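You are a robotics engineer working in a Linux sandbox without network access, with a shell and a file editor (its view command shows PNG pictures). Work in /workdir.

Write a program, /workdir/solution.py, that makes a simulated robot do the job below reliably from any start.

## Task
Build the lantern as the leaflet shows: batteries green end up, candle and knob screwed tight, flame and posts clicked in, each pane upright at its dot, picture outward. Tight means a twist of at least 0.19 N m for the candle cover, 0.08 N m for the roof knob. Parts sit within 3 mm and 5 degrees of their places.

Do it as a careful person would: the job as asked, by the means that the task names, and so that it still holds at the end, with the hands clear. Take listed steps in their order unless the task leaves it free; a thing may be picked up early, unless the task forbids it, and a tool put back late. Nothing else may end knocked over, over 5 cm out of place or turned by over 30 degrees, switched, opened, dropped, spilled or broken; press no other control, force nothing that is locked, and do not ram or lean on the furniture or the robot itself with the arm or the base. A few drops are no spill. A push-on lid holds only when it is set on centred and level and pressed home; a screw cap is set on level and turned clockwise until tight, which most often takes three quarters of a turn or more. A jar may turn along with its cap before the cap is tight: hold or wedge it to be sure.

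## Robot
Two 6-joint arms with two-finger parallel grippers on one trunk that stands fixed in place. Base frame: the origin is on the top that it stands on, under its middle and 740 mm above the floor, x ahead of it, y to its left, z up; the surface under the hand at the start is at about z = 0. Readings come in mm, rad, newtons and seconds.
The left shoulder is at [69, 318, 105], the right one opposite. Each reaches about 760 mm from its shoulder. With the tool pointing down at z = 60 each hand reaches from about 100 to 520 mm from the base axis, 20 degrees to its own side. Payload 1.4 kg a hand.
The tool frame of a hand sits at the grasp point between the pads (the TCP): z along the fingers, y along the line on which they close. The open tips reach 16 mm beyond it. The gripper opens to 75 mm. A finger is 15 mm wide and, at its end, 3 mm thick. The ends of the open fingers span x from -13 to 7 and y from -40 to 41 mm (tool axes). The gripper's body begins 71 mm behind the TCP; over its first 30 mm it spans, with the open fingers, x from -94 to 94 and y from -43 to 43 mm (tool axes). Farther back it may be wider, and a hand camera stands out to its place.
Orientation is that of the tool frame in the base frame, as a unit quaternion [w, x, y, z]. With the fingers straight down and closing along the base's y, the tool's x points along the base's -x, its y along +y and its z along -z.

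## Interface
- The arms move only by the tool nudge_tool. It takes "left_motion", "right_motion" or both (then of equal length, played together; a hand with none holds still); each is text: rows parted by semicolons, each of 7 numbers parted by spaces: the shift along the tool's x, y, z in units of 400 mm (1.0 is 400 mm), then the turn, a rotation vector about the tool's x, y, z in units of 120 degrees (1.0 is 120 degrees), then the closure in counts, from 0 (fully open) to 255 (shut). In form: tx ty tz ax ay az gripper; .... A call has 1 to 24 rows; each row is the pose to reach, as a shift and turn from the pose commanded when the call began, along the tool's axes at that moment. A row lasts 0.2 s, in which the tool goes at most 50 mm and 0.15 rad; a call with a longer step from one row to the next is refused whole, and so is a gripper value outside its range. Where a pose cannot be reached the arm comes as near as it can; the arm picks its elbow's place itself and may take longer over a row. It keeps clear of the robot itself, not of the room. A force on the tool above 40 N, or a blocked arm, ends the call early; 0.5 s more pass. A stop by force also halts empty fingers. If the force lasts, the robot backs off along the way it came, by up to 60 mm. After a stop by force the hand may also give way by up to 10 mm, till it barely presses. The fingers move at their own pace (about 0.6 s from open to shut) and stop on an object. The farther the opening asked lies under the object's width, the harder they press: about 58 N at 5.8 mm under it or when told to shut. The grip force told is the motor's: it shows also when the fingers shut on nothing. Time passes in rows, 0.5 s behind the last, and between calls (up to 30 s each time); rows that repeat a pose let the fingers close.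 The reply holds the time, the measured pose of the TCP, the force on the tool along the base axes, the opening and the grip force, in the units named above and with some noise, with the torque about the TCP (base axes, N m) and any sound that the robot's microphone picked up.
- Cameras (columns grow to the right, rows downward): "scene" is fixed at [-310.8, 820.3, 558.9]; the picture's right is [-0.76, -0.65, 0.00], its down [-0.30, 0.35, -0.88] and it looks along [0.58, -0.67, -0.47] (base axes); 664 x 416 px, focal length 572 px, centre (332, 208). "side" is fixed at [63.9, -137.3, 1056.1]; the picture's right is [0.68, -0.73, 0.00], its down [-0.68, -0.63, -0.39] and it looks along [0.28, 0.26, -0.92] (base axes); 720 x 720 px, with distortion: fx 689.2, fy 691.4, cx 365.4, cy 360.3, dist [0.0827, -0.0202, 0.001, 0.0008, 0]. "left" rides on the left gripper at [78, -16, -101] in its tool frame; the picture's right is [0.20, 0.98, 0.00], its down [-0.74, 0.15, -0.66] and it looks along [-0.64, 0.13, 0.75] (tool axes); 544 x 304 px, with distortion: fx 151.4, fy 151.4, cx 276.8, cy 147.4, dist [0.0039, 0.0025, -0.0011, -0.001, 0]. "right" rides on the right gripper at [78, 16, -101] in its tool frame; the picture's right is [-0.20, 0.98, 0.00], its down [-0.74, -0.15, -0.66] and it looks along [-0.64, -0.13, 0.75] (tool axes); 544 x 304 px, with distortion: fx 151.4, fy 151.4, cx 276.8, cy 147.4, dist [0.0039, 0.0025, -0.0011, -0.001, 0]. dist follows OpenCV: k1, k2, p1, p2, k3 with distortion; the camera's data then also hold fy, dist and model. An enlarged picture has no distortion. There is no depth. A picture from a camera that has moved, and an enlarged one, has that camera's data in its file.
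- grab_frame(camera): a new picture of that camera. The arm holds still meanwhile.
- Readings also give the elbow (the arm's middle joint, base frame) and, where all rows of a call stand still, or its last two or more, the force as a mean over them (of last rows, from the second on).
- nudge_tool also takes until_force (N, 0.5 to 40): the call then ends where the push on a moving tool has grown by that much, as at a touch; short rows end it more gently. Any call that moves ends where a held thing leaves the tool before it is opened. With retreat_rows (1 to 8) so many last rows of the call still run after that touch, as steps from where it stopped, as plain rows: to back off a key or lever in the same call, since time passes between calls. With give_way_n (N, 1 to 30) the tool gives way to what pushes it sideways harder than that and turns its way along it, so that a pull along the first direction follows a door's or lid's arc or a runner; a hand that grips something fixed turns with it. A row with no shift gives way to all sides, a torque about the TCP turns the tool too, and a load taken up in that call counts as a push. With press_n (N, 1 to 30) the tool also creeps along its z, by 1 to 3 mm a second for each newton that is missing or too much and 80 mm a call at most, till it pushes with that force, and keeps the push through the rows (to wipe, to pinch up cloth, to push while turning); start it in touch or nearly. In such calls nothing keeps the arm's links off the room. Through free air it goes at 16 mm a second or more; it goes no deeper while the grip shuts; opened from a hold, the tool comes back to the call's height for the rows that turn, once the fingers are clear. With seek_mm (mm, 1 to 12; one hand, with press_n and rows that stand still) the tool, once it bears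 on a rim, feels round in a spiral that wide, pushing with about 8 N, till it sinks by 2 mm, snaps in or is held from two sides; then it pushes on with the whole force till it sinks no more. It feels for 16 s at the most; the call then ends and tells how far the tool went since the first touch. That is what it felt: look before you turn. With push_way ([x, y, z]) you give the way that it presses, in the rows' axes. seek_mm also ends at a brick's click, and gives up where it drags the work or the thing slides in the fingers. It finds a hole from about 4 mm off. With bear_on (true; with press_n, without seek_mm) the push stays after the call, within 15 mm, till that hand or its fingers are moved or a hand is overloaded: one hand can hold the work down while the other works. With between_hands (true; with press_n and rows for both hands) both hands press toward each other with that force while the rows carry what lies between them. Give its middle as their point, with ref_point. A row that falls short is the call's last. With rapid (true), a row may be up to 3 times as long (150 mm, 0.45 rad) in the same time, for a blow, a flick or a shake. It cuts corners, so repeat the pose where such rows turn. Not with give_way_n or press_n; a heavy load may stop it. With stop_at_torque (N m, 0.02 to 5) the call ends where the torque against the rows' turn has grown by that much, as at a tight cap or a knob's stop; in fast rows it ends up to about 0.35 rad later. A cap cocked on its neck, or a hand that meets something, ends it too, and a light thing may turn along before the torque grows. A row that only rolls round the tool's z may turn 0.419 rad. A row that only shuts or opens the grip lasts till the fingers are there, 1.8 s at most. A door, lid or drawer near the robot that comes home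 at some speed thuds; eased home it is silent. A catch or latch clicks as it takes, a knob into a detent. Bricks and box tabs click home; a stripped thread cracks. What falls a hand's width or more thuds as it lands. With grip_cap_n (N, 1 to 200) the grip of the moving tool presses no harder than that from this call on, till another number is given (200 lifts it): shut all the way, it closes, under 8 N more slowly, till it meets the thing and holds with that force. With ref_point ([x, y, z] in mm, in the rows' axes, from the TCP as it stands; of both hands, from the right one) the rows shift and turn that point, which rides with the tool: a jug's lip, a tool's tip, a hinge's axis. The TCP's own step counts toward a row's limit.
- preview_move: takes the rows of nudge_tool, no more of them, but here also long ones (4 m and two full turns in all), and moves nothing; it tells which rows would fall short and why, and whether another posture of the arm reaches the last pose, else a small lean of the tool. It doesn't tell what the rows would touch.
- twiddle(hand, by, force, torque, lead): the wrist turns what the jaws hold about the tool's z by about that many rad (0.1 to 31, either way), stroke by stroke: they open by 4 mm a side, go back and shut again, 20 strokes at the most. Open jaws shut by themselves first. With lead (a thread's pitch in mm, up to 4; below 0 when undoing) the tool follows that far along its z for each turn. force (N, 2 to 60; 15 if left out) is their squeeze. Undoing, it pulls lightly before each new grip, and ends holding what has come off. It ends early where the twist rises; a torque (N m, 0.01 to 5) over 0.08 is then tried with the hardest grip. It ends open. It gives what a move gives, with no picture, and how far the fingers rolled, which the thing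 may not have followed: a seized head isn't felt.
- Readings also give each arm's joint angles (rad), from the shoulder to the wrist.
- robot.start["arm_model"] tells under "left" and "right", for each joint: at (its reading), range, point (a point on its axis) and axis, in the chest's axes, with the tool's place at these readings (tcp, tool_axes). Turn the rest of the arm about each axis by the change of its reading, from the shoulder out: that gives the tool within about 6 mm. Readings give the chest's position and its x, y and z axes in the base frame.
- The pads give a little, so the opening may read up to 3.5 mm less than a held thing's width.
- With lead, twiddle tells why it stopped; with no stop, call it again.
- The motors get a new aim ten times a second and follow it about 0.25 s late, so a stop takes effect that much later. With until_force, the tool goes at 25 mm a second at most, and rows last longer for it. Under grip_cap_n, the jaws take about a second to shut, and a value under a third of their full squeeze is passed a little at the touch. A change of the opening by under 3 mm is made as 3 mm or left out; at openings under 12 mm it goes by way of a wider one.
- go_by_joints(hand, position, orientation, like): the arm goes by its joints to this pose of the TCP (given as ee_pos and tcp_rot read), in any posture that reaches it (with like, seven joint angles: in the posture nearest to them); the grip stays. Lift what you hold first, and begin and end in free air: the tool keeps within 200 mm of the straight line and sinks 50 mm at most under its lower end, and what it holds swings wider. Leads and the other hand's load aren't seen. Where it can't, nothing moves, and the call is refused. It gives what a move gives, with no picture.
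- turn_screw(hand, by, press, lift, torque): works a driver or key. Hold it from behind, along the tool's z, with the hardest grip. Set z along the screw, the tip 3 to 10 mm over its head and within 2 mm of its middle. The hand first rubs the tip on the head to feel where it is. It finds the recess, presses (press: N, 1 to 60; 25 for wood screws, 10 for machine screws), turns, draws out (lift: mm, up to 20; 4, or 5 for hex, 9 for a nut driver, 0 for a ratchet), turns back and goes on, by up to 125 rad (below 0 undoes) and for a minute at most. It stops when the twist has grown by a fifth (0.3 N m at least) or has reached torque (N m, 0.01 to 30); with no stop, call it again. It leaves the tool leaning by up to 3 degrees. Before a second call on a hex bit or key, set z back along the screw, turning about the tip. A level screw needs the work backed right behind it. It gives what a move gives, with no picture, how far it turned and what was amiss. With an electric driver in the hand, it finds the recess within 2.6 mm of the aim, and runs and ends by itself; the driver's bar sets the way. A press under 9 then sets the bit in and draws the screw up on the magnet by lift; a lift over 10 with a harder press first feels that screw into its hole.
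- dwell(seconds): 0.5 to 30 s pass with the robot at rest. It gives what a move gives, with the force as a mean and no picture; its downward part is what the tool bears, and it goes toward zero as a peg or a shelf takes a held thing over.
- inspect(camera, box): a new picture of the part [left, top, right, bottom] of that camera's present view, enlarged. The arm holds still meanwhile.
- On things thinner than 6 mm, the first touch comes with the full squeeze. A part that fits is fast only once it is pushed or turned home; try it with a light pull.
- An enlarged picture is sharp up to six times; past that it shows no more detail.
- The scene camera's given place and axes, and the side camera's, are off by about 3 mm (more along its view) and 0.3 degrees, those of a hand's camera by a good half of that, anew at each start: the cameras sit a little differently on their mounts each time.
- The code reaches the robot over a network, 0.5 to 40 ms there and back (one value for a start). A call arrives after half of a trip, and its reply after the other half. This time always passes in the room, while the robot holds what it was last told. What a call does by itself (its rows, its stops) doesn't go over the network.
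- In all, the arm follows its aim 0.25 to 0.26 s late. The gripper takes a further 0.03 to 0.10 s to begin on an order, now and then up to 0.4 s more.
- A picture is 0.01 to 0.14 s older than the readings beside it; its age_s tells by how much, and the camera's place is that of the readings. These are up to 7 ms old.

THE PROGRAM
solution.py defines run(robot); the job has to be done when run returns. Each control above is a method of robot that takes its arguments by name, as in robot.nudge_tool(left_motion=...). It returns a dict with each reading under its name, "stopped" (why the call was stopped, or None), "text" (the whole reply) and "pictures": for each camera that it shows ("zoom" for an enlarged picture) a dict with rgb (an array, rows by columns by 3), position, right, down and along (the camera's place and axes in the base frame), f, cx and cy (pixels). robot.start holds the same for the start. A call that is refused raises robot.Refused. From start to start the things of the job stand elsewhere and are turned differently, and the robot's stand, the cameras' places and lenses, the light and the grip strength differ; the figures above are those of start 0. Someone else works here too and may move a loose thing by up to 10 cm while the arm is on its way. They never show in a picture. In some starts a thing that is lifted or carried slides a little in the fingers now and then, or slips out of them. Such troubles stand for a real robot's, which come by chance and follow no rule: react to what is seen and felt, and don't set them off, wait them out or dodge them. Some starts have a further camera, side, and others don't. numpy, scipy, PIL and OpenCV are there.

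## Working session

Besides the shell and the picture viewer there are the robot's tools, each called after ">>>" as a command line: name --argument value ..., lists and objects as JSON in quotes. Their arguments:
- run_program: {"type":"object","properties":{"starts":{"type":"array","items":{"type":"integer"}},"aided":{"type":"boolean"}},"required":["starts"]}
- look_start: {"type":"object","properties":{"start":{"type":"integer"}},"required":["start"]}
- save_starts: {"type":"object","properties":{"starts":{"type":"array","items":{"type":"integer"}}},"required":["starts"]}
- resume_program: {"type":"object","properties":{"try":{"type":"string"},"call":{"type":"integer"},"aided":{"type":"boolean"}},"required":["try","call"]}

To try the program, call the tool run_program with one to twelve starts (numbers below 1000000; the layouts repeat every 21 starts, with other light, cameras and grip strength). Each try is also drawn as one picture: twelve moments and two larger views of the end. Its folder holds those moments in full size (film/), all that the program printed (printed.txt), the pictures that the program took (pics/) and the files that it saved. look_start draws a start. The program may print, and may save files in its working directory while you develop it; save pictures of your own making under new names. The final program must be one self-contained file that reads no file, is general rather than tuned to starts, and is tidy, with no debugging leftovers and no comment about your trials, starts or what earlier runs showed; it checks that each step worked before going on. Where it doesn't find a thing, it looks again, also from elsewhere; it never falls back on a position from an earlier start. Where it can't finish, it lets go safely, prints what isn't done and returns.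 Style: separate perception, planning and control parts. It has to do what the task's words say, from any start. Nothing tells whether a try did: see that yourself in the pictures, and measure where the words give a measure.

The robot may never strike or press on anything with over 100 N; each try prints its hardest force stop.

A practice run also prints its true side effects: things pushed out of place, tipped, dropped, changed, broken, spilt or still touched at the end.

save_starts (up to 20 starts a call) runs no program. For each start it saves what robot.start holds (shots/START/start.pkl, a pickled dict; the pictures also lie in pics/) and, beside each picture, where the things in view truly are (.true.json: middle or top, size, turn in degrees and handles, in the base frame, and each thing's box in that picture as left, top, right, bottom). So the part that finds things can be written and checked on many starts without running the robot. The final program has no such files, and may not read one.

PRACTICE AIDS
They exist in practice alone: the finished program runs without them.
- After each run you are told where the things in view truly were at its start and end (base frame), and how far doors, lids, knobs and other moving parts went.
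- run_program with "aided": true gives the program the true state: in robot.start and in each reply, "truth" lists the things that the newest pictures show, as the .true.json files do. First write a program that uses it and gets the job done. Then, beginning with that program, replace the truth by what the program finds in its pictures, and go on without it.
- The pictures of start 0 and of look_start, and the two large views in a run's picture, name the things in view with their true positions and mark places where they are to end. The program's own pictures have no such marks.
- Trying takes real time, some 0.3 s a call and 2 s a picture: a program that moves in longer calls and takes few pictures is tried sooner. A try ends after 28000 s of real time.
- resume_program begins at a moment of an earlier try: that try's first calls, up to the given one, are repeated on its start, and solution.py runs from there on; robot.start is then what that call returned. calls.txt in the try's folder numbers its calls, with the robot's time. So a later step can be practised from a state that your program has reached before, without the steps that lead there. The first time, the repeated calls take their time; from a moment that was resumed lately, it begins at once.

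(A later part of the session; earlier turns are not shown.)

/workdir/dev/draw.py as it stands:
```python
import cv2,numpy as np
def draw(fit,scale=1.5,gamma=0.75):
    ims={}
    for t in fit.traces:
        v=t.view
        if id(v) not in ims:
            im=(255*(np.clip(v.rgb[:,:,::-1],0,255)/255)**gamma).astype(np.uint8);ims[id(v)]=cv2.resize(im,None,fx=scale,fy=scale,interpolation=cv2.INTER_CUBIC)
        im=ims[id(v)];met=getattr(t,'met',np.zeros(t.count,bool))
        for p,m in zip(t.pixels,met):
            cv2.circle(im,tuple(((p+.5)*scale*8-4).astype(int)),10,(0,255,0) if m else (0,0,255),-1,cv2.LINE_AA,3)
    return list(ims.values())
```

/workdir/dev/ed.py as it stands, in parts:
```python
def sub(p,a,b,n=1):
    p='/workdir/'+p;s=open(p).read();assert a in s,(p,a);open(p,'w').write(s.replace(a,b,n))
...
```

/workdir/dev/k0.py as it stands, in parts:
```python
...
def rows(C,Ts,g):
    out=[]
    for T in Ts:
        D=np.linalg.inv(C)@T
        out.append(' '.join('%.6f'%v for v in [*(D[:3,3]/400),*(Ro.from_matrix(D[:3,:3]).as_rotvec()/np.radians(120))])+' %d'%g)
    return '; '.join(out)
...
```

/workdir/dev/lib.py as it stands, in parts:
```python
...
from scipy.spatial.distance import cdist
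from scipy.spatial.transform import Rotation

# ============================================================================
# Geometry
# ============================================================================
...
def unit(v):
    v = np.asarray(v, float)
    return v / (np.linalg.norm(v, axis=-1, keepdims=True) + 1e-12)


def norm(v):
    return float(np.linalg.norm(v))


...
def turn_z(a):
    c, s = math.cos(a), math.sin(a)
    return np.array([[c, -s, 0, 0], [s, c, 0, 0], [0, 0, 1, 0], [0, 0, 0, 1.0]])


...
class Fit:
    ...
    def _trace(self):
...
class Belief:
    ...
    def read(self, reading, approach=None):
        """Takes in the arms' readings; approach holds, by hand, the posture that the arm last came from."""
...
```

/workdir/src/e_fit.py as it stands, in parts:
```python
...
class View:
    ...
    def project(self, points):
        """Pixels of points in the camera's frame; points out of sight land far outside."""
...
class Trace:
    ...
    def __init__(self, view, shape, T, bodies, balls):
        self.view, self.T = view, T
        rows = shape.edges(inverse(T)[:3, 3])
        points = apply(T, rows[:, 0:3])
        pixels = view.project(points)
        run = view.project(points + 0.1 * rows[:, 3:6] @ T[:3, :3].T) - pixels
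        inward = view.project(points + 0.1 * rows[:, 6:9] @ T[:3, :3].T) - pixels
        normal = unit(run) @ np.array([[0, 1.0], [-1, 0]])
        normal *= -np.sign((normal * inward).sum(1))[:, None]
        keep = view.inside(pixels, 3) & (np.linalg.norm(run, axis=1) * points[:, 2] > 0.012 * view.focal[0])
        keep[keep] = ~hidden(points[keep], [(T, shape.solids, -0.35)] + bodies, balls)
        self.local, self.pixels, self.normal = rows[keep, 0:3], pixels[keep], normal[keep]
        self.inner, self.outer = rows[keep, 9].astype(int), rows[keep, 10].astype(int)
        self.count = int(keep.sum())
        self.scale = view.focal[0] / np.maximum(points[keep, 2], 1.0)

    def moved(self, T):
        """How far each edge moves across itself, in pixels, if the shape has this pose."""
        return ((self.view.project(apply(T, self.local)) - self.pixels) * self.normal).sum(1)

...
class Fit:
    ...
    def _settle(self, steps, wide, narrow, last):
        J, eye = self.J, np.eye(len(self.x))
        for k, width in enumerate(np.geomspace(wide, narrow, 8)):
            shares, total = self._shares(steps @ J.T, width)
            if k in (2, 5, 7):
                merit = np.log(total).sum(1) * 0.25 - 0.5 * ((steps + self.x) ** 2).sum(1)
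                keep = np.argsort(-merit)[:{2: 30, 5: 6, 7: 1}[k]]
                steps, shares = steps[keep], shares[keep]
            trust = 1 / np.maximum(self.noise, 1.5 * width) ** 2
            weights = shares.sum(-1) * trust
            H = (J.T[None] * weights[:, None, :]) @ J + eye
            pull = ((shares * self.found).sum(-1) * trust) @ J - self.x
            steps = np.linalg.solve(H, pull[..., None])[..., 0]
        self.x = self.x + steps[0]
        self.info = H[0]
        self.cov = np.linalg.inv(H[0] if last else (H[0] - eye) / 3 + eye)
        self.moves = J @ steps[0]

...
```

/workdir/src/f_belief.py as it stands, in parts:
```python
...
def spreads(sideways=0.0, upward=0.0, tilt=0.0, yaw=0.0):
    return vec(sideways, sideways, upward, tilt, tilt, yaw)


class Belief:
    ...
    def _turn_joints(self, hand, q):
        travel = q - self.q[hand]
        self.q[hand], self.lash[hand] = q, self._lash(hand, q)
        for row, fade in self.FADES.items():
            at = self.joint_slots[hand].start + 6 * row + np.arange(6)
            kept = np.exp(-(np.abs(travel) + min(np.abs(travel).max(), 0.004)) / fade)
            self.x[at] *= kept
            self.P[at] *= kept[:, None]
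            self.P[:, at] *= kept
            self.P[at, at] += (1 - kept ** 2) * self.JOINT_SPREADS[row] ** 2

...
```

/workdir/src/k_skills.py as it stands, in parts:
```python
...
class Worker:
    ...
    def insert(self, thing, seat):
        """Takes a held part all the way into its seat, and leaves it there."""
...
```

```bash
cd /workdir && cat src/j_control.py
```

```text
# ============================================================================
# Control: moving the arms
# ============================================================================

class Trouble(Exception):
    """A step did not go as it should."""

    mended = False


class Lost(Trouble):
    """A thing is not where it was believed to be."""

    def __init__(self, thing):
        super().__init__(f"lost sight of the {thing.kind.name}")
        self.thing = thing


class Dropped(Lost):
    """A thing has slipped out of the fingers."""


def quaternion_of(T):
    x, y, z, w = Rotation.from_matrix(T[:3, :3]).as_quat()
    return [w, x, y, z]


class Arms:
    """Sends motions, given in true poses and postures, and keeps the belief's readings up to date."""

    def __init__(self, robot, belief):
        self.robot, self.belief = robot, belief
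        self.reply, self.clicks = robot.start, 0
        self.aim = {hand: belief.q[hand].copy() for hand in HANDS}
        self.sag = {hand: np.zeros(6) for hand in HANDS}
        self.closure = {hand: 0 for hand in HANDS}
        self.adrift = {hand: True for hand in HANDS}

    def _take(self, reply, approach=None):
        self.reply = reply
        self.belief.read(reply, approach)
        self.clicks += any(sound in reply["text"].partition("heard")[2] for sound in ("snap", "click"))
        return reply

    def play(self, hand, aims, closure=None):
        """Plays rows of read postures, with more between them where they lie far apart. Tells why it stopped early, or None."""
        closure, steps = self.closure[hand] if closure is None else closure, [self.aim[hand]]
        for aim in np.clip(aims, JOINT_LOW + 0.004, JOINT_HIGH - 0.004):
            count = math.ceil(max(gap_between(*link_frames(arm_foot(hand), np.array([steps[-1], aim]))[-1]) / vec(47, 0.143)))
            steps += list(np.linspace(steps[-1], aim, count + 2 if count > 1 else 2)[1:])
        for at in range(1, len(steps), 24):
            chunk = np.array(steps[at:at + 24])
            back = inverse(tool_pose(arm_foot(hand), self.aim[hand]))
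            rows = ["%.6f %.6f %.6f %.6f %.6f %.6f %d" % (*twist_of(back @ T) / np.repeat([400, 120 * DEG], 3), closure)
                    for T in link_frames(arm_foot(hand), chunk)[-1]]
            reply = self.robot.nudge_tool(**{hand + "_motion": "; ".join(rows)})
            trail = np.vstack([self.belief.q[hand], chunk])
            apart = np.abs(trail - chunk[-1]) > 0.012
            last = len(trail) - 1 - np.argmax(apart[::-1], axis=0)
            came = np.where(apart.any(0), trail[last, np.arange(6)], self.belief.q[hand])
            self._take(reply, None if reply["stopped"] else {hand: came})
            self.closure[hand], self.aim[hand] = closure, chunk[-1]
            stopped = reply["stopped"] or ("out of reach" if "out of reach" in reply["text"] else None)
            if stopped:
                self.aim[hand], self.adrift[hand] = self.belief.q[hand].copy(), True
            if "the robot's body" in reply["text"]:
                self.belief.wariness = min(self.belief.wariness + 2.5, 10)
            self.feel_loads()
            if stopped:
                return stopped
        return None

    def feel_loads(self):
        """Makes sure that the fingers still stand on what they are believed to hold."""
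        for hand in HANDS:
            held = self.belief.held(hand)
            if held and self.closure[hand] == 255 and self.belief.opening[hand] < max(held.kind.width - 7, 0.25):
                raise Dropped(held)

    def anchor(self, hand):
        """Makes the commanded pose known again, in free air, after the robot has changed it by itself."""
        if self.adrift[hand]:
            q = np.clip(self.belief.q[hand], JOINT_LOW + 0.02, JOINT_HIGH - 0.02)
            T = tool_pose(arm_foot(hand), q)
            try:
                self._take(self.robot.go_by_joints(hand=hand, position=T[:3, 3].tolist(), orientation=quaternion_of(T)))
            except self.robot.Refused:
                pass
            self.aim[hand], self.adrift[hand] = q, False

    def paced(self, hand, path, pace=1.0):
        """Rows along straight joins of read postures, easing in and out and slowing at corners."""
        rows = []
        for a, b in zip(path, path[1:]):
            tools = link_frames(arm_foot(hand), np.linspace(a, b, 9))[-1]
            need = max(max(d / 44, turn / 0.135) for d, turn in (gap_between(A, B) for A, B in zip(tools, tools[1:]))) * 8
            need = max(need, np.abs(b - a).max() / 0.17) / pace
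            speeds = np.ones(1) if need < 0.5 else np.concatenate([[0.55], np.ones(max(math.ceil(need - 0.95), 0)), [0.4]])
            rows += [a + share * (b - a) for share in np.cumsum(speeds) / speeds.sum()]
        return rows

    def follow(self, hand, path, closure=None, pace=1.0):
        """Goes from where the arm is through these true postures."""
        aims = [self.aim[hand]] + [self.belief.reading_for(hand, q) + self.sag[hand] for q in path]
        stopped = self.play(hand, self.paced(hand, aims, pace), closure)
        if stopped:
            raise Trouble(f"the {hand} arm was stopped on its way: {stopped}")

    def go(self, hand, goal, opening=None, margin=26.0, room=None):
        """Goes round all obstacles to a true posture."""
        belief = self.belief
        if opening is None and travel(belief.posture(hand), goal) < 1:
            return
        widest = max(belief.opening[hand], opening or 0)
        for share in (1.0, 0.6, 0.3):
            path = route(room or Room(belief, hand, widest), belief.posture(hand), goal, margin * share)
            if path is not None:
                self.anchor(hand)
                return self.follow(hand, path[1:], None if opening is None else closure_for(opening), 0.5 + share / 2)
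        raise Trouble(f"no free way for the {hand} arm")

    def postures_for(self, hand, tools):
        Q = eased_postures(self.belief.foot(hand), tools, self.belief.joint_error(hand))
        if np.isnan(Q).any():
            raise Trouble(f"out of the {hand} arm's reach")
        return Q

    def aims_for(self, hand, tools):
        return np.array([self.belief.reading_for(hand, q) for q in self.postures_for(hand, tools)]) + self.sag[hand]

    def line(self, hand, *goals, step=14.0, kept=0.0):
        """Moves the tool straight through true poses, by so many mm a row; each joint's command keeps up to so much of its lead."""
        self.anchor(hand)
        tools = [self.belief.frame(hand)]
        for goal in goals:
            distance, angle = gap_between(tools[-1], goal)
            count = max(1, math.ceil(max(distance / step, angle / 0.1)))
            tools += [blend(tools[-1], goal, (k + 1) / count) for k in range(count)]
        lead = self.aim[hand] - self.belief.q[hand] - self.sag[hand]
        kept = np.clip(lead, -kept, kept)
        return self.play(hand, self.aims_for(hand, tools[1:]) + np.linspace(lead, kept, len(tools))[1:])

    def creep(self, hand, *goals, step=1.5):
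        """A short, exact move from free air: the joints are taken to lag after it as they do before it."""
        return self.line(hand, *goals, step=step, kept=0.012)

    def hover(self, hand, *goals, step=14.0):
        """Moves straight through free air."""
        stopped = self.line(hand, *goals, step=step)
        if stopped == "out of reach" and gap_between(self.belief.frame(hand), goals[-1])[0] < 8:
            return
        if stopped:
            raise Trouble(f"the {hand} hand was stopped: {stopped}")
        self.learn_sag(hand)

    def learn_sag(self, hand):
        """Takes in how far the arm, at rest in free air, stays behind its command beyond what friction explains."""
        lag = self.aim[hand] - self.belief.q[hand] - self.sag[hand]
        self.sag[hand] = np.clip(self.sag[hand] + lag - 0.8 * np.clip(lag, -0.007, 0.007), -0.04, 0.04)

    def press(self, hand, point, newtons):
        """Pushes down at a point, from where the arm is."""
        self.anchor(hand)
        lead = bends(self.belief.foot(hand), self.belief.posture(hand)[None], point, newtons)[0]
        aim = self.belief.q[hand] + self.sag[hand] + lead
        return self.play(hand, self.paced(hand, [self.aim[hand], aim], 0.25) + [aim])

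    def swing(self, hand, tools, point, newtons=0.0):
        """Follows tool poses while pushing down at a point."""
        self.anchor(hand)
        foot = self.belief.foot(hand)
        return self.play(hand, self.aims_for(hand, tools) + bends(foot, self.postures_for(hand, tools), point, newtons))

    def relax(self, hand):
        """Takes the command back to where the arm is."""
        self.anchor(hand)
        self.play(hand, self.paced(hand, [self.aim[hand], self.belief.q[hand] + self.sag[hand]], 0.6))

    def set_opening(self, hand, opening):
        self.play(hand, [self.aim[hand]], closure_for(opening))


def closure_for(opening):
    return int(round(255 * (1 - np.clip(opening / FULL_OPENING, 0, 1))))
```

```bash
cd /workdir && sed -n 1,240p src/k_skills.py
```

```text
# ============================================================================
# Control: handling parts
# ============================================================================

def squeezed(kind, T, tool, grip):
    """Where a thing at T ends when the fingers of this tool close on it; one that is met askew may stay half so."""
    across = tool[:3, 1]
    T = about(apply(tool, (0, 0, 10)), turn_onto(T[:3, :3] @ (grip[:3, 1] * (1, 1, 0.5)), across)) @ T
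    middle = apply(T, grip[:3, 3] if kind.folds else kind.holds[0][0])
    return shift(*across * ((tool[:3, 3] - middle) @ across)) @ T


class Worker:
    """Takes, carries and seats parts, looking before and after each move."""

    def __init__(self, belief, eyes, arms):
        self.belief, self.eyes, self.arms = belief, eyes, arms
        self.clicks_before, self.grip = 0, None

    # ---- looking

    def outline(self, thing):
        return apply(self.belief.frame(thing), thing.kind.corners)

    def check(self, cameras, thing, may_hide=False):
        """Looks at a thing, which has to be about where it is believed to be."""
        if self.eyes.look(cameras, [thing], self.outline(thing)).get(thing, may_hide) < Eyes.ENOUGH:
            raise Lost(thing)

    def watch(self, hand, point, things, postures_to_come):
        """Brings the other hand's camera to look at a point from the side."""
        belief, mate = self.belief, OTHER[hand]
        own = unit((self.eyes.eye(hand)[:3, 3] - point)[:2])

        def wish(offsets):
            distance = np.linalg.norm(offsets, axis=1)
            return ((distance - 200) / 110) ** 2 + ((offsets[:, 2] / distance - 0.45) / 0.3) ** 2 + 1.5 * (unit(offsets[:, :2]) @ own) ** 2

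        room = Room(belief, mate, other=np.vstack([belief.posture(hand), postures_to_come]))
        goal = viewpoint(self.eyes, mate, [point], wish, room, belief.balls(hand), things, 32.0)
        if goal is not None:
            self.arms.go(mate, goal)

    def study_joint(self, cameras, thing, seat):
        """Looks at a part together with what it goes into."""
        mouth = seat.place(self.belief) @ shift(0, 0, seat.mouths[0] + thing.kind.low[2])
        points = np.vstack([self.outline(thing), apply(mouth, ring(max(thing.kind.radius, 45), 0))])
        return self.eyes.look(cameras, [thing] + seat.marks, points, 10)

    def confirm(self, cameras, thing, seat, shares=()):
        """Studies a joint, and makes sure that both of its sides have been seen."""
        shares = dict(shares)
        for some in (cameras, ["scene", "side"]):
            for seen, share in self.study_joint(some, thing, seat).items():
                shares[seen] = max(share, shares.get(seen, 0))
            missing = [] if shares.get(thing, 0) >= Eyes.ENOUGH else [thing]
            if max(shares.get(mark, 0) for mark in seat.marks) < Eyes.ENOUGH:
                missing.insert(0, root_of(seat.parent))
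            if not missing:
                return
        raise Lost(missing[0])

    def offset(self, thing, seat):
        """How far a part is from its seat: sideways at its worst corner, and in height."""
        kind = thing.kind
        T = inverse(seat.place(self.belief)) @ self.belief.frame(thing)
        feet = kind.corners[::2] if kind.folds else vec(0, 0, kind.low[2])[None]
        moves = apply(T, feet) - feet
        return float(np.linalg.norm(moves[:, :2], axis=1).max()), float(moves[:, 2].mean())

    def seated(self, seat):
        aside, height = self.offset(seat.occupant, seat)
        return aside < 2 and abs(height) < 1.5 and tilt_of(self.belief.frame(seat.occupant)) < 3.5 * DEG

    def entered(self, seat):
        aside, height = self.offset(seat.occupant, seat)
        return aside < 2.5 and height < seat.mouths[-1] - 1.5 and (seat.clicks or tilt_of(self.belief.frame(seat.occupant)) < 8 * DEG)

    def touched(self, thing, seat, much=1.0):
        """Allows for a part and the lantern having shifted in a contact."""
        self.belief.loosen(root_of(seat.parent), much * spreads(0.7, 0, 0, 0.01))
        if seat.parent.kind in (FRAME, ROOF):
            self.belief.loosen(seat.parent, much * spreads(0.2, 0.4, 0.003, 0.003))
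        if thing.parent in HANDS:
            self.belief.loosen(thing, much * vec(0.4, 0.2, 0.4, 0.01, 0.02, 0.005), self.belief.frame(thing.parent) @ shift(0, 0, 6))

    # ---- taking and letting go

    def reach(self, hand, tool, opening=None):
        """Takes a hand to a pose, with the other one out of the way."""
        goal = self.arms.postures_for(hand, tool)[0]
        if travel(self.belief.posture(OTHER[hand]), REST) > 60:
            self.arms.go(OTHER[hand], REST)
        self.arms.go(hand, goal, opening)
        self.arms.learn_sag(hand)

    def straddle(self, thing, hand, grip):
        """Comes down on a thing by sight, with the fingers open."""
        belief, arms, kind = self.belief, self.arms, thing.kind

        def tool(height):
            return raised(belief.foot(hand), belief.frame(thing) @ grip, height)

        hover = float(hover_for(kind, belief.frame(thing), tool(0)))
        opening = grasp_costs(belief, hand, thing, tool(0))[1]
        thing.tried.append(tool(0))
        self.reach(hand, tool(hover), opening)
        self.check([hand], thing)
        for height in (hover - 10, 10):
            arms.hover(hand, tool(height))
            self.check([hand], thing, may_hide=True)
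        for way in ((8, 0), (0,), (0,)):
            arms.creep(hand, *(tool(height) for height in way), step=4)
            self.eyes.look([hand], [thing], self.outline(thing))
            miss = apply(inverse(tool(0)) @ belief.frame(hand), (0, 0, 8)) - (0, 0, 8)
            trace("miss", miss.round(1))
            if math.hypot(miss[0], miss[2]) < 3.5 and abs(miss[1]) < 5:
                return
            if norm(miss) > 6:
                break
        raise Trouble(f"the fingers do not come down round the {kind.name}")

    def grasp(self, thing, hand, grip):
        self.straddle(thing, hand, grip)
        self.shut(thing, hand)

    def shut(self, thing, hand):
        self.arms.set_opening(hand, 0)
        if abs(self.belief.opening[hand] - thing.kind.width + 1.5) > 3.5:
            raise Lost(thing)

    def take_hold(self, thing, hand, grip):
        """Takes in that a thing now rides between the fingers."""
        belief = self.belief
        T, self.grip = squeezed(thing.kind, belief.frame(thing), belief.frame(hand), grip), grip
        belief.put(thing, T, vec(0.7, 0.15, 0.7, 0.01, 0.03, 0.01), hand, belief.frame(hand) @ shift(0, 0, 6))
        belief.loosen(thing, abs(grip[2, 1]) * spreads(3, 0, 0, 0.5), shift(*apply(T, thing.kind.middle)))

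    def lift(self, hand, height):
        self.arms.hover(hand, *(raised(self.belief.foot(hand), self.belief.frame(hand), z) for z in (16, height)), step=9)

    def take_up(self, thing, hand, grip):
        """Lifts a thing on which the fingers have shut, and looks how it hangs."""
        self.take_hold(thing, hand, grip)
        self.lift(hand, 40)
        self.belief.jolt(thing, 0.3)
        self.eyes.look([hand], [thing], self.outline(thing))

    def pick(self, thing, hand, grip):
        self.grasp(thing, hand, grip)
        thing.home = thing.home or (thing.parent, thing.local)
        self.take_up(thing, hand, grip)

    def let_go(self, thing, hand):
        """Opens the fingers and lifts them clear of a thing."""
        self.arms.set_opening(hand, release_for(thing.kind))
        self.lift(hand, float(hover_for(thing.kind, self.belief.frame(thing), self.belief.frame(hand))))

    def leave_in(self, thing, seat, height):
        """Takes in that a part now stands in its seat, at about this height."""
        self.belief.put(thing, seat.place(self.belief) @ shift(0, 0, height), spreads(0.6, 3, 0.02, 0.015), seat.parent)
        seat.occupant = thing

    def release(self, thing, seat):
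        """Leaves a held part in its seat, and looks how it sits there."""
        hand = thing.parent
        self.leave_in(thing, seat, max(self.offset(thing, seat)[1], 0))
        self.arms.relax(hand)
        self.let_go(thing, hand)
        self.touched(thing, seat)
        self.confirm([hand, OTHER[hand]], thing, seat)

    def withdraw(self, hand):
        """Lifts a hand straight up, with its fingers open if they hold nothing, until it is clear of things."""
        belief, arms = self.belief, self.arms
        if not belief.held(hand) and arms.closure[hand] == 255:
            arms.set_opening(hand, belief.opening[hand] + 14)
        room, tool = Room(belief, hand), belief.frame(hand)
        Q = eased_postures(room.foot, [shift(0, 0, z) @ tool for z in range(0, 160, 10)], room.error)
        Q = Q[:max(np.argmin(np.append(room.slack(Q) > 0.0, False)), 1)]
        gaps = room.clearance(np.nan_to_num(Q), 0.5)
        rise = 10 * np.argmax(np.minimum(gaps, 20))
        if rise:
            arms.line(hand, shift(0, 0, rise) @ tool, step=8)

    def find_in_hand(self, thing):
        """Looks how a thing has slid in the fingers."""
        for much in (1.0, 2.0):
            self.belief.jolt(thing, much)
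            if self.eyes.look([thing.parent], [thing], self.outline(thing), 25).get(thing, 0) >= Eyes.ENOUGH:
                return
        raise Lost(thing)

    # ---- seating

    def tool_for(self, thing, seat, height):
        return seat.place(self.belief) @ shift(0, 0, height) @ inverse(thing.local)

    def approach(self, thing, seat):
        """Brings a held part over its seat, turned as suits the arm, with the other hand watching."""
        belief, hand, kind, top = self.belief, thing.parent, thing.kind, seat.mouths[0]
        cost = turn_costs(belief, thing, seat)
        if not np.isfinite(cost).any():
            raise Trouble(f"the {kind.name} cannot reach its seat in this grip")
        seat.local = seat.local @ likenesses(kind)[cost.argmin()]
        self.reach(hand, self.tool_for(thing, seat, top + 14))
        self.touched(thing, seat, 2)
        shares = self.study_joint([hand], thing, seat)
        lower = postures(belief.foot(hand), np.array([self.tool_for(thing, seat, z) for z in (0, top / 2)]))
        self.watch(hand, apply(seat.place(belief), (0, 0, top + kind.low[2])), [thing, seat.parent], lower)
        self.confirm([OTHER[hand]], thing, seat, shares)

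    def gauge(self, thing, seat, touched=0.0):
        """Looks with both hands' cameras how far a held part is from its seat, after a contact that was so hard."""
        self.touched(thing, seat, touched)
        self.study_joint([thing.parent, OTHER[thing.parent]], thing, seat)
        return self.offset(thing, seat)

    def aim(self, thing, seat, mouth):
        """Brings a held part to hang just over an opening, well centred. Tells its height."""
        self.arms.hover(thing.parent, self.tool_for(thing, seat, mouth + 4.5), step=8)
        for leeway in (0.0, 0.15, 0.3, 1.5, 3.0):
            aside, height = self.gauge(thing, seat)
            trace("aim", (aside, height - mouth))
            if aside < seat.play + leeway and height < mouth + 6.5 + 3 * leeway:
                return height
            self.arms.creep(thing.parent, self.tool_for(thing, seat, mouth + 3))
        raise Trouble(f"the {thing.kind.name} cannot be brought over its seat")

    def enter(self, thing, seat, mouth):
        """Feels a held part into an opening, lifting and aiming anew when it lands on the rim."""
        arms, hand, snug = self.arms, thing.parent, thing.kind in (FLAME, KNOB)
        for _ in range(8):
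            height = self.aim(thing, seat, mouth)
            arms.creep(hand, self.tool_for(thing, seat, height - 0.5), self.tool_for(thing, seat, mouth - 4.5))
            for newtons in (0, 4, 8):
                if newtons:
                    arms.press(hand, apply(self.belief.frame(thing), (0, 0, 0)), newtons)
```

```bash
cd /workdir && sed -n 241,460p src/k_skills.py
```

```text
                aside, height = self.gauge(thing, seat, 1)
                trace("down", newtons, (aside, height - mouth))
                if height < mouth - 2.5 and aside < 2.5:
                    return
                if snug and (height < mouth - 0.8 and aside < 1.2 or newtons == 8 and aside < 0.6):
                    return
                if aside > seat.play + 0.8:
                    break
        raise Trouble(f"the {thing.kind.name} does not go in")

    def lower(self, thing, seat, goal):
        """Slides a part that has entered down to this height."""
        height = self.offset(thing, seat)[1]
        while height > goal + 30:
            self.arms.line(thing.parent, self.tool_for(thing, seat, height - 28), step=5)
            before, height = height, self.gauge(thing, seat, 1)[1]
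            trace("lower", self.offset(thing, seat))
            if height > before - 8:
                raise Trouble(f"the {thing.kind.name} is stuck")
        self.arms.line(thing.parent, self.tool_for(thing, seat, goal), step=4)

    def push_home(self, thing, seat):
        """Pushes a held part down, harder each time, until it has clicked or has come to its floor."""
        arms, hand = self.arms, thing.parent
        for newtons in (12, 20, 27, 33) if seat.clicks else (3, 8, 16):
            if seat.clicks and tilt_of(self.belief.frame(thing)) > 4 * DEG:
                arms.creep(hand, self.tool_for(thing, seat, self.offset(thing, seat)[1]))
            stopped = arms.press(hand, apply(self.belief.frame(thing), (0, 0, 0)), newtons)
            arms.relax(hand)
            height, clicked = self.gauge(thing, seat, 2)[1], arms.clicks > self.clicks_before
            trace("push", newtons, self.offset(thing, seat), clicked, round(tilt_of(self.belief.frame(thing)) / DEG))
            if height < 1.5 and (clicked or not seat.clicks) or height < 0.5 and newtons > 30:
                return True
            if stopped:
                break
        return False

    def fasten(self, thing, seat):
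        """Pushes or screws home a held part that is in its seat, and lets go of it."""
        seat.fast = False
        thing.tried.append(self.belief.frame(thing.parent))
        try:
            seat.fast = self.screw(thing, seat) if seat.twist else self.push_home(thing, seat)
        finally:
            if thing.parent in HANDS:
                self.release(thing, seat)

    def insert(self, thing, seat):
        """Takes a held part all the way into its seat, and leaves it there."""
        self.approach(thing, seat)
        self.clicks_before = self.arms.clicks
        for mouth in seat.mouths:
            if mouth != seat.mouths[0]:
                self.lower(thing, seat, mouth + 8)
            self.enter(thing, seat, mouth)
        if not seat.clicks and not seat.twist or self.offset(thing, seat)[1] > 7:
            self.lower(thing, seat, -2)
        self.fasten(thing, seat)

    def refit(self, thing, seat, hand, grip):
        """Takes hold again of a part that is in its seat but not home, and fastens it."""
        belief = self.belief
        T = belief.frame(thing)
        lower = postures(belief.foot(hand), np.array([shift(0, 0, z) @ T @ grip for z in (0, 40)]))
        self.grasp(thing, hand, grip)
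        self.take_hold(thing, hand, grip)
        seat.local = seat.local @ turn_z(yaw_of(inverse(seat.place(belief)) @ belief.frame(thing)) * (thing.kind.folds == 0))
        self.clicks_before = self.arms.clicks
        try:
            self.watch(hand, T[:3, 3], [thing, seat.parent], lower)
        finally:
            self.fasten(thing, seat)

    def stand(self, thing, tool):
        """Lowers a held part onto the table, with the tool about at this pose."""
        belief, arms, hand, kind = self.belief, self.arms, thing.parent, thing.kind

        def above(height):
            return shift(0, 0, height) @ on_table(kind, tool @ thing.local) @ inverse(thing.local)

        self.reach(hand, above(30))
        self.eyes.look([hand], [thing], self.outline(thing))
        arms.hover(hand, above(7))
        arms.line(hand, above(-2.5), step=2)
        arms.relax(hand)
        T = belief.frame(thing)
        belief.put(thing, on_table(kind, T if tilt_of(T) > 0.7 else flattened(T)), spreads(3, 0.3, 0.02, 0.06))

    def set_down(self, thing, tool):
        """Leaves a held part on the table."""
        hand = thing.parent
        self.stand(thing, tool)
        self.let_go(thing, hand)
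        self.check([hand], thing)

    def straighten(self, thing, tool):
        """Rests a part that has slid in the fingers on the table, and takes it again as it was taken at first."""
        hand = thing.parent
        self.stand(thing, tool)
        self.arms.set_opening(hand, release_for(thing.kind))
        self.eyes.look([hand], [thing], self.outline(thing))
        self.arms.creep(hand, self.belief.frame(thing) @ self.grip, step=4)
        self.shut(thing, hand)
        self.take_up(thing, hand, self.grip)

    def square_up(self, thing, hand, grip):
        """Turns a lying part that is met askew by nearly shutting the fingers on it; a squeeze might shoot it away."""
        belief, kind = self.belief, thing.kind
        self.straddle(thing, hand, grip)
        for gap in (12, 7, 2):
            self.arms.set_opening(hand, kind.width + gap)
        belief.put(thing, on_table(kind, squeezed(kind, belief.frame(thing), belief.frame(hand), grip)), spreads(4, 0.3, 0.02, 0.4))
        self.let_go(thing, hand)
        self.check([hand], thing)

    def shift_over(self, thing, hand, grip, tool):
        """Moves a part to another place on the table."""
        if abs(grip[2, 1]) > 0.55:
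            return self.square_up(thing, hand, grip)
        self.pick(thing, hand, grip)
        self.set_down(thing, tool)

    # ---- turning

    def arc(self, tool, centre, angle, room):
        """Poses of a tool round an upright axis, as far toward this angle as the arm has room."""
        steps = np.arange(1, int(abs(angle) / 0.1) + 1) * math.copysign(0.1, angle)
        tools = shift(*centre) @ turns(2, steps) @ shift(*-centre) @ tool
        Q = postures(room.foot, tools)
        own = room.own_gap(np.nan_to_num(Q))
        able = (room.slack(Q) > 0.05) & (Q[:, 2] > 0.5) & (room.clearance(np.nan_to_num(Q)) > 2) & (own >= np.minimum(own[:1], 16))
        return tools[:np.argmin(np.append(able, False))]

    def regrip(self, thing, seat, room):
        """Lets go of a part on its thread and takes it again as far back as the arm goes."""
        belief, arms, hand = self.belief, self.arms, thing.parent

        def facing():
            T = belief.frame(thing)
            return T @ turn_z(yaw_of(inverse(T) @ belief.frame(hand) @ inverse(self.grip)))

        arms.relax(hand)
        belief.put(thing, seat.place(belief) @ shift(0, 0, self.offset(thing, seat)[1]), spreads(0.2, 0.4, 0.005), seat.parent)
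        seat.occupant = thing
        arms.set_opening(hand, open_for(thing.kind))
        T = facing()
        tools = self.arc(T @ self.grip, T[:3, 3], 4.2, room)
        if len(tools):
            self.arms.swing(hand, tools, T[:3, 3])
        self.touched(thing, seat)
        self.confirm([OTHER[hand], hand], thing, seat)
        thing.local = inverse(belief.frame(seat.parent)) @ facing()
        arms.creep(hand, belief.frame(thing) @ self.grip)
        self.shut(thing, hand)
        self.take_hold(thing, hand, self.grip)

    def screw(self, thing, seat):
        """Turns a held part down its thread until it stands still under the seat's twist.

        The hand's push holds the lantern on the table, so the twist stays below what turns the lantern along.
        """
        belief, hand, base = self.belief, thing.parent, root_of(seat.parent)
        room = Room(belief, hand, open_for(thing.kind), ignore=[thing])
        firm = 45 * seat.twist - 2
        newtons, turned, height = 4.0, 0.0, self.offset(thing, seat)[1]
        while turned < 30 + 75 / seat.pitch and newtons < firm + 13:
            centre, free = belief.frame(thing)[:3, 3], ((height - 0.6) / seat.pitch - 0.25) * 2 * math.pi
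            span = 0.25 if newtons >= firm else np.clip(free / 2, 0.5, 4.2)
            tools = self.arc(belief.frame(hand), centre, -span - 0.01, room)
            stroke, stopped = 0.1 * len(tools), None
            turned += stroke + 0.1
            if len(tools) >= 2:
                before, along = inverse(belief.frame(base)) @ belief.frame(thing), 0.3 * stroke * (stroke < 0.8)
                stopped = self.arms.swing(hand, tools, centre, newtons)
                felt = self.arms.reply[hand + "_ft_torque"][2]
                belief.put(base, belief.frame(base) @ turn_z(-along), spreads(1.5, 0.1, 0.002, max(along, 0.05)))
                self.touched(thing, seat)
                self.confirm([OTHER[hand], hand], thing, seat)
                gained = stroke + wrap(yaw_of(before) - yaw_of(inverse(belief.frame(base)) @ belief.frame(thing)) - stroke)
                height = self.offset(thing, seat)[1]
                trace("screw", (stroke, gained, felt, height))
                if gained < 0.3 * stroke and not stopped:
                    if newtons >= firm and (felt >= seat.twist or newtons > firm + 3):
                        return height < 1.1
                    newtons = max(newtons + 4, firm)
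                elif height < 0.3 * seat.pitch - 0.1 or gained < 0.7 * stroke:
                    newtons = max(newtons, firm)
            if stopped or stroke < span - 0.1:
                self.regrip(thing, seat, room)
        return False

    def slide(self, base, handles, goal):
        """Slides the lantern over the table to a pose, by one of the handles."""
        belief, arms = self.belief, self.arms
        for stretch in range(5):
            distance, angle = gap_between(belief.frame(base), goal)
            if distance < 10 and angle < 0.12:
                return
            hand, handle, grip, path = plan_slide(belief, base, handles, goal)
            if hand is None and stretch:
                return
            if hand is None:
                raise Trouble("the lantern cannot be slid")
            self.grasp(handle, hand, grip)
            start, tool = belief.frame(base), belief.frame(hand)
            self.arms.swing(hand, path @ inverse(path[0]) @ tool, tool[:3, 3])
            arms.relax(hand)
            belief.put(base, flattened(belief.frame(hand) @ inverse(tool) @ start), spreads(3, 0.1, 0.002, 0.04))
            self.let_go(handle, hand)
            self.check([hand, "scene"], base)
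            trace("slid", gap_between(belief.frame(base), goal))
```

```bash
cd /workdir && cat > dev/final.py <<'EOF'
"""builds the self-contained solution from src"""
import glob,re,ast,sys
text=''.join(open(f).read() for f in sorted(glob.glob('/workdir/src/*.py')))
lines=[l for l in text.split('\n') if not re.match(r'\s*trace\("',l)]
text='\n'.join(lines)
text=re.sub(r'\n{4,}','\n\n\n',text)
text=re.sub(r'([^\n])\n\n(# ={20})',r'\1\n\n\n\2',text).replace('import Rotation\n\n\n#','import Rotation\n\n#')
text=re.sub(r'(# ={20,}\n)\n(def |class )',r'\1\n\n\2',text)
tree=ast.parse(text)
out=sys.argv[1] if len(sys.argv)>1 else '/workdir/dev/final_solution.py'
open(out,'w').write(text.rstrip('\n')+'\n')
# unused names
names=[n for n in ast.walk(tree)]
loads={}
for n in names:
    if isinstance(n,ast.Name) and isinstance(n.ctx,ast.Load): loads[n.id]=loads.get(n.id,0)+1
    if isinstance(n,ast.Attribute) and isinstance(n.ctx,ast.Load): loads[n.attr]=loads.get(n.attr,0)+1
for n in names:
    if isinstance(n,(ast.FunctionDef,ast.ClassDef)) and n.name not in loads and not n.name.startswith('__') and n.name!='run': print('unused def',n.name,n.lineno)
    if isinstance(n,ast.Attribute) and isinstance(n.ctx,ast.Store) and n.attr not in loads: print('unused attr',n.attr,n.lineno)
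    if isinstance(n,(ast.Import,ast.ImportFrom)):
        for a in n.names:
            if (a.asname or a.name) not in loads: print('unused import',a.name)
for n in tree.body:
    if isinstance(n,ast.Assign):
        for t in ast.walk(n):
            if isinstance(t,ast.Name) and isinstance(t.ctx,ast.Store) and t.id not in loads: print('unused global',t.id,t.lineno)
top={n.name for n in tree.body if isinstance(n,(ast.FunctionDef,ast.ClassDef))}
for f in names:
    if isinstance(f,ast.FunctionDef):
        st={t.id for t in ast.walk(f) if isinstance(t,ast.Name) and isinstance(t.ctx,ast.Store)}|{a.arg for a in f.args.args}
        ld={t.id for t in ast.walk(f) if isinstance(t,ast.Name) and isinstance(t.ctx,ast.Load)}
        for v in st-ld-{'_','self'}: print('unused local',v,'in',f.name,f.lineno)
        for v in st&top: print('shadows',v,'in',f.name,f.lineno)
print(len(text.split('\n')),'lines; longest',max(map(len,text.split('\n'))),'; over 140:',sum(len(l)>140 for l in text.split('\n')))
assert 'trace(' not in text.replace('_trace(','')
EOF
python dev/final.py; which pyflakes pylint flake8 2>/dev/null; cat dev/harness.py
```

```text
unused attr info 847
unused global _ 191
unused global _ 192
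shadows run in __init__ 729
shadows travel in _turn_joints 969
shadows along in screw 2700
3051 lines; longest 176 ; over 140: 8
"""dev: logging wrappers, checkpoints"""
import os,pickle,time,sys,copy
import numpy as np,cv2
import lib
from draw import draw
np.set_printoptions(precision=2,suppress=True,linewidth=220)
LOG=open('log.txt','a');T0=time.time()
def log(*a):
    print(*a,file=LOG);LOG.flush()
class Wrap:
    calls=0;sim=0
    def __init__(s,r,n=0): s.r=r;s.start=r.start;s.Refused=r.Refused;Wrap.calls=n;s.truth=None
    def __getattr__(s,name):
        f=getattr(s.r,name)
        def g(**k):
            Wrap.calls+=1
            out=f(**k)
            if out.get('truth'): s.truth=out['truth']
            if 'time_s' in out: Wrap.sim=out['time_s']
            if name not in('inspect','grab_frame'):
                h=k.get('hand') or ('left' if 'left_motion' in k else 'right');rows=k.get(h+'_motion','').count(';')+1
                txt=' | '.join(l for l in out['text'].split('\n') if l.strip() and not l.startswith(('stops so far','left_','right_','time_s','chest','left joints','right joints')))
                log(f"  c{Wrap.calls} t{Wrap.sim:.1f} {name} {h} rows{rows}",{a:b for a,b in k.items() if a not in('left_motion','right_motion','hand','position','orientation')} or '','pos',out[h+'_ee_pos'],'F',out[h+'_force'],'M',out[h+'_ft_torque'],'w',out[h+'_width'],out[h+'_grip_force'],'STOP '+out['stopped'] if out['stopped'] else '',txt[:400])
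            return out
        return g
lib.trace=lambda *a:log('    ',*[np.array(x) if isinstance(x,tuple) else x for x in a])
KEEP=[];SAVE={'views':False,'pics':True}
_fit=lib.Eyes.fit;_study=lib.Eyes.study;N=[0];FITS=[]
def fit(self,view,things):
    f,K=_fit(self,view,things);FITS.append((f,list(things)));return f,K
def study(self,view,things,*a,**k):
    FITS.clear();out=_study(self,view,things,*a,**k)
    if FITS:
        N[0]+=1;f,th=FITS[-1];name=f'{Wrap.calls:04d}_{N[0]:03d}'
        log(f'  v{name} {view.camera} f{view.focal[0]:.0f}',' '.join(f'{t.kind.name}:{s:.2f}' for t,s in out.items()),'n',FITS[0][0].counts,'chi %.1f'%(f.x@f.x))
        if SAVE['pics']:
            os.makedirs('dbg',exist_ok=True);ims=[draw(g,1.3)[0] for g in([FITS[0][0]])];cv2.imwrite(f'dbg/{name}.jpg',ims[0])
        if SAVE['views']:
            os.makedirs('views',exist_ok=True);f,th=FITS[0];v=copy.copy(view);v.rgb=v.rgb.astype(np.uint8)
            pickle.dump((v,[(t.kind.name,T,s,c,sc) for t,T,s,c,sc in zip(th,f.places(f.x),f.support,f.counts,f.screens(f.x))]),open(f'views/{name}.pkl','wb'))
    return out
lib.Eyes.fit=fit;lib.Eyes.study=study

# ---- checkpoints
import io
def _kinds():
    K={k.name:k for k in vars(lib).values() if isinstance(k,lib.Kind)};K.update({k.name:k for k in lib.PANES.values()})
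    K.update({f'finger{s}':k for s,k in lib.FINGER_KINDS.items()});return K
class _P(pickle.Pickler):
    def persistent_id(s,o):
        if isinstance(o,lib.Kind): return next(n for n,k in s.K.items() if k is o)
        if isinstance(o,Wrap): return '#robot'
class _U(pickle.Unpickler):
    def persistent_load(s,n): return s.robot if n=='#robot' else s.K[n]
def checkpoint(state,label):
    os.makedirs('cp',exist_ok=True)
    with open(f'cp/{Wrap.calls}.pkl','wb') as f:
        p=_P(f);p.K=_kinds();p.dump(state)
    log(f'=== CP {Wrap.calls} t{Wrap.sim:.0f} real{time.time()-T0:.0f} cpu{time.process_time():.0f} {label}')
def load(path,robot=None):
    u=_U(open(path,'rb'));u.K=_kinds();u.robot=robot;return u.load()
def resumed(robot):
    """state from dev/resume.txt ('run call') if this is a resumed try"""
    if robot.start.get('time_s',1)==0: return None
    run,call=open('/workdir/dev/resume.txt').read().split()[:2];Wrap.calls=int(call)
    log('RESUMED',run,call);return load(f'/workdir/runs/{run}/cp/{call}.pkl',robot)
_play=lib.Arms.play
def play(self,hand,aims,*a,**k):
    out=_play(self,hand,aims,*a,**k);F=lib.arm_foot(hand)
    LAG.append((hand,self.aim[hand]-self.belief.q[hand]));return out
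LAG=[];lib.Arms.play=play
```

```bash
cd /workdir && cat dev/ed.py && python - <<'EOF'
import sys;sys.path.insert(0,'dev')
from ed import sub
sub('src/e_fit.py',"        self.info = H[0]\n","")
sub('src/e_fit.py',"""        run = view.project(points + 0.1 * rows[:, 3:6] @ T[:3, :3].T) - pixels""","""        ahead = view.project(points + 0.1 * rows[:, 3:6] @ T[:3, :3].T) - pixels""")
sub('src/e_fit.py',"normal = unit(run) @","normal = unit(ahead) @")
sub('src/e_fit.py',"np.linalg.norm(run, axis=1)","np.linalg.norm(ahead, axis=1)")
sub('src/f_belief.py',"        travel = q - self.q[hand]\n","        moved = np.abs(q - self.q[hand])\n")
sub('src/f_belief.py',"np.exp(-(np.abs(travel) + min(np.abs(travel).max(), 0.004)) / fade)","np.exp(-(moved + min(moved.max(), 0.004)) / fade)")
sub('src/k_skills.py',"before, along = inverse","before, dragged = inverse")
sub('src/k_skills.py',"turn_z(-along), spreads(1.5, 0.1, 0.002, max(along, 0.05)))","turn_z(-dragged), spreads(1.5, 0.1, 0.002, max(dragged, 0.05)))")
EOF
grep -n "\.info" src/*.py dev/harness.py dev/draw.py; dev/build.sh; python dev/final.py && cp dev/final_solution.py solution.py && awk 'length>140{print FILENAME": "FNR": "length}' solution.py
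```

```text
def sub(p,a,b,n=1):
    p='/workdir/'+p;s=open(p).read();assert a in s,(p,a);open(p,'w').write(s.replace(a,b,n))
def between(p,a,b,new):
    """replace from the start of a up to (not including) b; b=None: to the end"""
    p='/workdir/'+p;s=open(p).read();i=s.index(a);j=len(s) if b is None else s.index(b,i+1);open(p,'w').write(s[:i]+new+s[j:])
unused global _ 191
unused global _ 192
3050 lines; longest 176 ; over 140: 8
solution.py: 426: 155
solution.py: 435: 150
solution.py: 457: 154
solution.py: 621: 142
solution.py: 1384: 176
solution.py: 1566: 141
solution.py: 1611: 144
solution.py: 1982: 141
```

>>> run_program --starts '[190,172,180,181]'

```text
start 190: the program ran to its end; ended at 1192 s after 1275 calls; force stops 0; side effects: none; picture: runs/038_start190/film.png
truly, at the start (base frame, mm): lantern base middle [233.0, 188.0, 19.0], turned -8.0 degrees; battery middle [181.0, 44.0, 25.0], turned 73.0 degrees; battery middle [129.0, 14.0, 25.0], turned 53.0 degrees; battery middle [331.0, -78.0, 25.0], turned -104.0 degrees; giraffe pane middle [286.0, 352.0, 60.0], turned -96.0 degrees; fish pane middle [382.0, 463.0, 60.0], turned -96.0 degrees; flower pane middle [302.0, 470.0, 60.0], turned -96.0 degrees; butterfly pane middle [370.0, 343.0, 60.0], turned -96.0 degrees; top frame middle [442.0, -164.0, 22.0], turned -119.0 degrees; lantern roof middle [432.0, 150.0, 35.0], turned -154.0 degrees; candle cover middle [473.0, -23.0, 31.0], turned -11.0 degrees; flame tip middle [124.0, -56.0, 6.0], turned 68.0 degrees; lantern post middle [509.0, 490.0, 71.0], turned -82.0 degrees; lantern post middle [516.0, 438.0, 71.0], turned -82.0 degrees; lantern post middle [523.0, 387.0, 71.0], turned -82.0 degrees; lantern post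 middle [530.0, 335.0, 71.0], turned -82.0 degrees
truly, at the end (base frame, mm): lantern base middle [247.0, 128.0, 19.0], turned -141.0 degrees; battery middle [260.0, 139.0, 49.0], turned -5.0 degrees; battery middle [247.0, 129.0, 49.0], turned -44.0 degrees; battery middle [234.0, 118.0, 49.0], turned 173.0 degrees; giraffe pane middle [217.0, 166.0, 79.0], turned -141.0 degrees; fish pane middle [210.0, 99.0, 79.0], turned -51.0 degrees; flower pane middle [277.0, 91.0, 79.0], turned 39.0 degrees; butterfly pane middle [284.0, 158.0, 79.0], turned 129.0 degrees; top frame middle [247.0, 128.0, 138.0], turned -142.0 degrees; lantern roof middle [247.0, 128.0, 170.0], turned -143.0 degrees; candle cover middle [247.0, 128.0, 55.0], turned 72.0 degrees; flame tip middle [247.0, 128.0, 97.0], turned -7.0 degrees; lantern post middle [254.0, 196.0, 77.0], turned 129.0 degrees; lantern post middle [315.0, 121.0, 77.0], turned 129.0 degrees; lantern post middle [180.0, 136.0, 77.0], turned 129.0 degrees; lantern post middle [240.0, 61.0, 77.0], turned 128.0 degrees
The lantern is built.

start 172: the program ran to its end; ended at 1073 s after 1158 calls; force stops 0; side effects: none; picture: runs/038_start172/film.png
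truly, at the start (base frame, mm): lantern base middle [307.0, -70.0, 19.0], turned -90.0 degrees; battery middle [352.0, -221.0, 25.0], turned 39.0 degrees; battery middle [316.0, -212.0, 25.0], turned -38.0 degrees; battery middle [149.0, -434.0, 25.0], turned 99.0 degrees; giraffe pane middle [272.0, 84.0, 60.0], turned -80.0 degrees; fish pane middle [333.0, 217.0, 60.0], turned -80.0 degrees; flower pane middle [255.0, 203.0, 60.0], turned -80.0 degrees; butterfly pane middle [355.0, 99.0, 60.0], turned -80.0 degrees; top frame middle [463.0, -382.0, 22.0], turned -62.0 degrees; lantern roof middle [470.0, -151.0, 35.0], turned 6.0 degrees; candle cover middle [139.0, -196.0, 31.0], turned -138.0 degrees; flame tip middle [319.0, -470.0, 6.0], turned -134.0 degrees; lantern post middle [526.0, 297.0, 71.0], turned -112.0 degrees; lantern post middle [507.0, 248.0, 71.0], turned -112.0 degrees; lantern post middle [487.0, 200.0, 71.0], turned -112.0 degrees; lantern post middle [468.0, 152.0, 71.0], turned -112.0 degrees
truly, at the end (base frame, mm): lantern base middle [294.0, -77.0, 19.0], turned 12.0 degrees; battery middle [294.0, -77.0, 49.0], turned 170.0 degrees; battery middle [278.0, -80.0, 49.0], turned 139.0 degrees; battery middle [310.0, -73.0, 49.0], turned 6.0 degrees; giraffe pane middle [304.0, -124.0, 79.0], turned 12.0 degrees; fish pane middle [341.0, -66.0, 79.0], turned 103.0 degrees; flower pane middle [284.0, -30.0, 79.0], turned -168.0 degrees; butterfly pane middle [247.0, -87.0, 79.0], turned -77.0 degrees; top frame middle [294.0, -77.0, 138.0], turned -78.0 degrees; lantern roof middle [294.0, -77.0, 170.0], turned -79.0 degrees; candle cover middle [294.0, -77.0, 55.0], turned 158.0 degrees; flame tip middle [294.0, -77.0, 97.0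], turned -44.0 degrees; lantern post middle [257.0, -134.0, 77.0], turned 12.0 degrees; lantern post middle [237.0, -40.0, 77.0], turned 13.0 degrees; lantern post middle [330.0, -20.0, 77.0], turned 13.0 degrees; lantern post middle [351.0, -113.0, 77.0], turned -78.0 degrees
The lantern is built.

start 180: the program ran to its end; ended at 1041 s after 1121 calls; force stops 0; side effects: none; picture: runs/038_start180/film.png
truly, at the start (base frame, mm): lantern base middle [230.0, 118.0, 19.0], turned 176.0 degrees; battery middle [337.0, -151.0, 25.0], turned 71.0 degrees; battery middle [467.0, 160.0, 25.0], turned 2.0 degrees; battery middle [166.0, -34.0, 25.0], turned 24.0 degrees; giraffe pane middle [193.0, 290.0, 60.0], turned -88.0 degrees; fish pane middle [274.0, 413.0, 60.0], turned -88.0 degrees; flower pane middle [194.0, 410.0, 60.0], turned -88.0 degrees; butterfly pane middle [278.0, 293.0, 60.0], turned -88.0 degrees; top frame middle [447.0, -187.0, 22.0], turned -60.0 degrees; lantern roof middle [479.0, 55.0, 35.0], turned -90.0 degrees; candle cover middle [125.0, -103.0, 31.0], turned 8.0 degrees; flame tip middle [367.0, 43.0, 6.0], turned -156.0 degrees; lantern post middle [409.0, 507.0, 71.0], turned -89.0 degrees; lantern post middle [410.0, 455.0, 71.0], turned -89.0 degrees; lantern post middle [410.0, 403.0, 71.0], turned -89.0 degrees; lantern post middle [411.0, 351.0, 71.0], turned -89.0 degrees
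truly, at the end (base frame, mm): lantern base middle [223.0, 120.0, 19.0], turned 8.0 degrees; battery middle [239.0, 122.0, 49.0], turned -43.0 degrees; battery middle [206.0, 117.0, 49.0], turned -145.0 degrees; battery middle [223.0, 119.0, 49.0], turned -120.0 degrees; giraffe pane middle [230.0, 72.0, 79.0], turned 8.0 degrees; fish pane middle [271.0, 127.0, 79.0], turned 98.0 degrees; flower pane middle [215.0, 167.0, 79.0], turned -172.0 degrees; butterfly pane middle [175.0, 112.0, 79.0], turned -82.0 degrees; top frame middle [223.0, 120.0, 138.0], turned 8.0 degrees; lantern roof middle [223.0, 120.0, 170.0], turned -173.0 degrees; candle cover middle [223.0, 120.0, 55.0], turned 45.0 degrees; flame tip middle [223.0, 120.0, 96.0], turned 125.0 degrees; lantern post middle [182.0, 65.0, 77.0], turned 98.0 degrees; lantern post middle [168.0, 160.0, 77.0], turned 98.0 degrees; lantern post middle [263.0, 174.0, 77.0], turned 98.0 degrees; lantern post middle [277.0, 79.0, 77.0], turned 98.0 degrees
The lantern is built.

start 181: the program ran to its end; ended at 1098 s after 1217 calls; force stops 0; side effects: none; picture: runs/038_start181/film.png
truly, at the start (base frame, mm): lantern base middle [236.0, 214.0, 19.0], turned -90.0 degrees; battery middle [47.0, -68.0, 25.0], turned 154.0 degrees; battery middle [82.0, -73.0, 25.0], turned 91.0 degrees; battery middle [305.0, 115.0, 25.0], turned 82.0 degrees; giraffe pane middle [256.0, 389.0, 60.0], turned -64.0 degrees; fish pane middle [278.0, 534.0, 60.0], turned -64.0 degrees; flower pane middle [207.0, 498.0, 60.0], turned -64.0 degrees; butterfly pane middle [331.0, 426.0, 60.0], turned -64.0 degrees; top frame middle [371.0, -89.0, 22.0], turned -83.0 degrees; lantern roof middle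 [411.0, 125.0, 35.0], turned -82.0 degrees; candle cover middle [104.0, 73.0, 31.0], turned -58.0 degrees; flame tip middle [409.0, 7.0, 6.0], turned 21.0 degrees; lantern post middle [427.0, 481.0, 71.0], turned -85.0 degrees; lantern post middle [431.0, 429.0, 71.0], turned -85.0 degrees; lantern post middle [436.0, 377.0, 71.0], turned -85.0 degrees; lantern post middle [440.0, 325.0, 71.0], turned -85.0 degrees
truly, at the end (base frame, mm): lantern base middle [231.0, 182.0, 19.0], turned -3.0 degrees; battery middle [247.0, 182.0, 49.0], turned -148.0 degrees; battery middle [214.0, 183.0, 49.0], turned 104.0 degrees; battery middle [231.0, 182.0, 49.0], turned 169.0 degrees; giraffe pane middle [229.0, 134.0, 79.0], turned -3.0 degrees; fish pane middle [279.0, 180.0, 79.0], turned 87.0 degrees; flower pane middle [233.0, 230.0, 79.0], turned 177.0 degrees; butterfly pane middle [183.0, 185.0, 79.0], turned -92.0 degrees; top frame middle [231.0, 182.0, 138.0], turned -93.0 degrees; lantern roof middle [231.0, 182.0, 170.0], turned 176.0 degrees; candle cover middle [231.0, 182.0, 55.0], turned -104.0 degrees; flame tip middle [231.0, 182.0, 97.0], turned 13.0 degrees; lantern post middle [180.0, 136.0, 77.0], turned 88.0 degrees; lantern post middle [185.0, 232.0, 77.0], turned -3.0 degrees; lantern post middle [281.0, 228.0, 77.0], turned -2.0 degrees; lantern post middle [276.0, 132.0, 77.0], turned -2.0 degrees
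The lantern is built.
```

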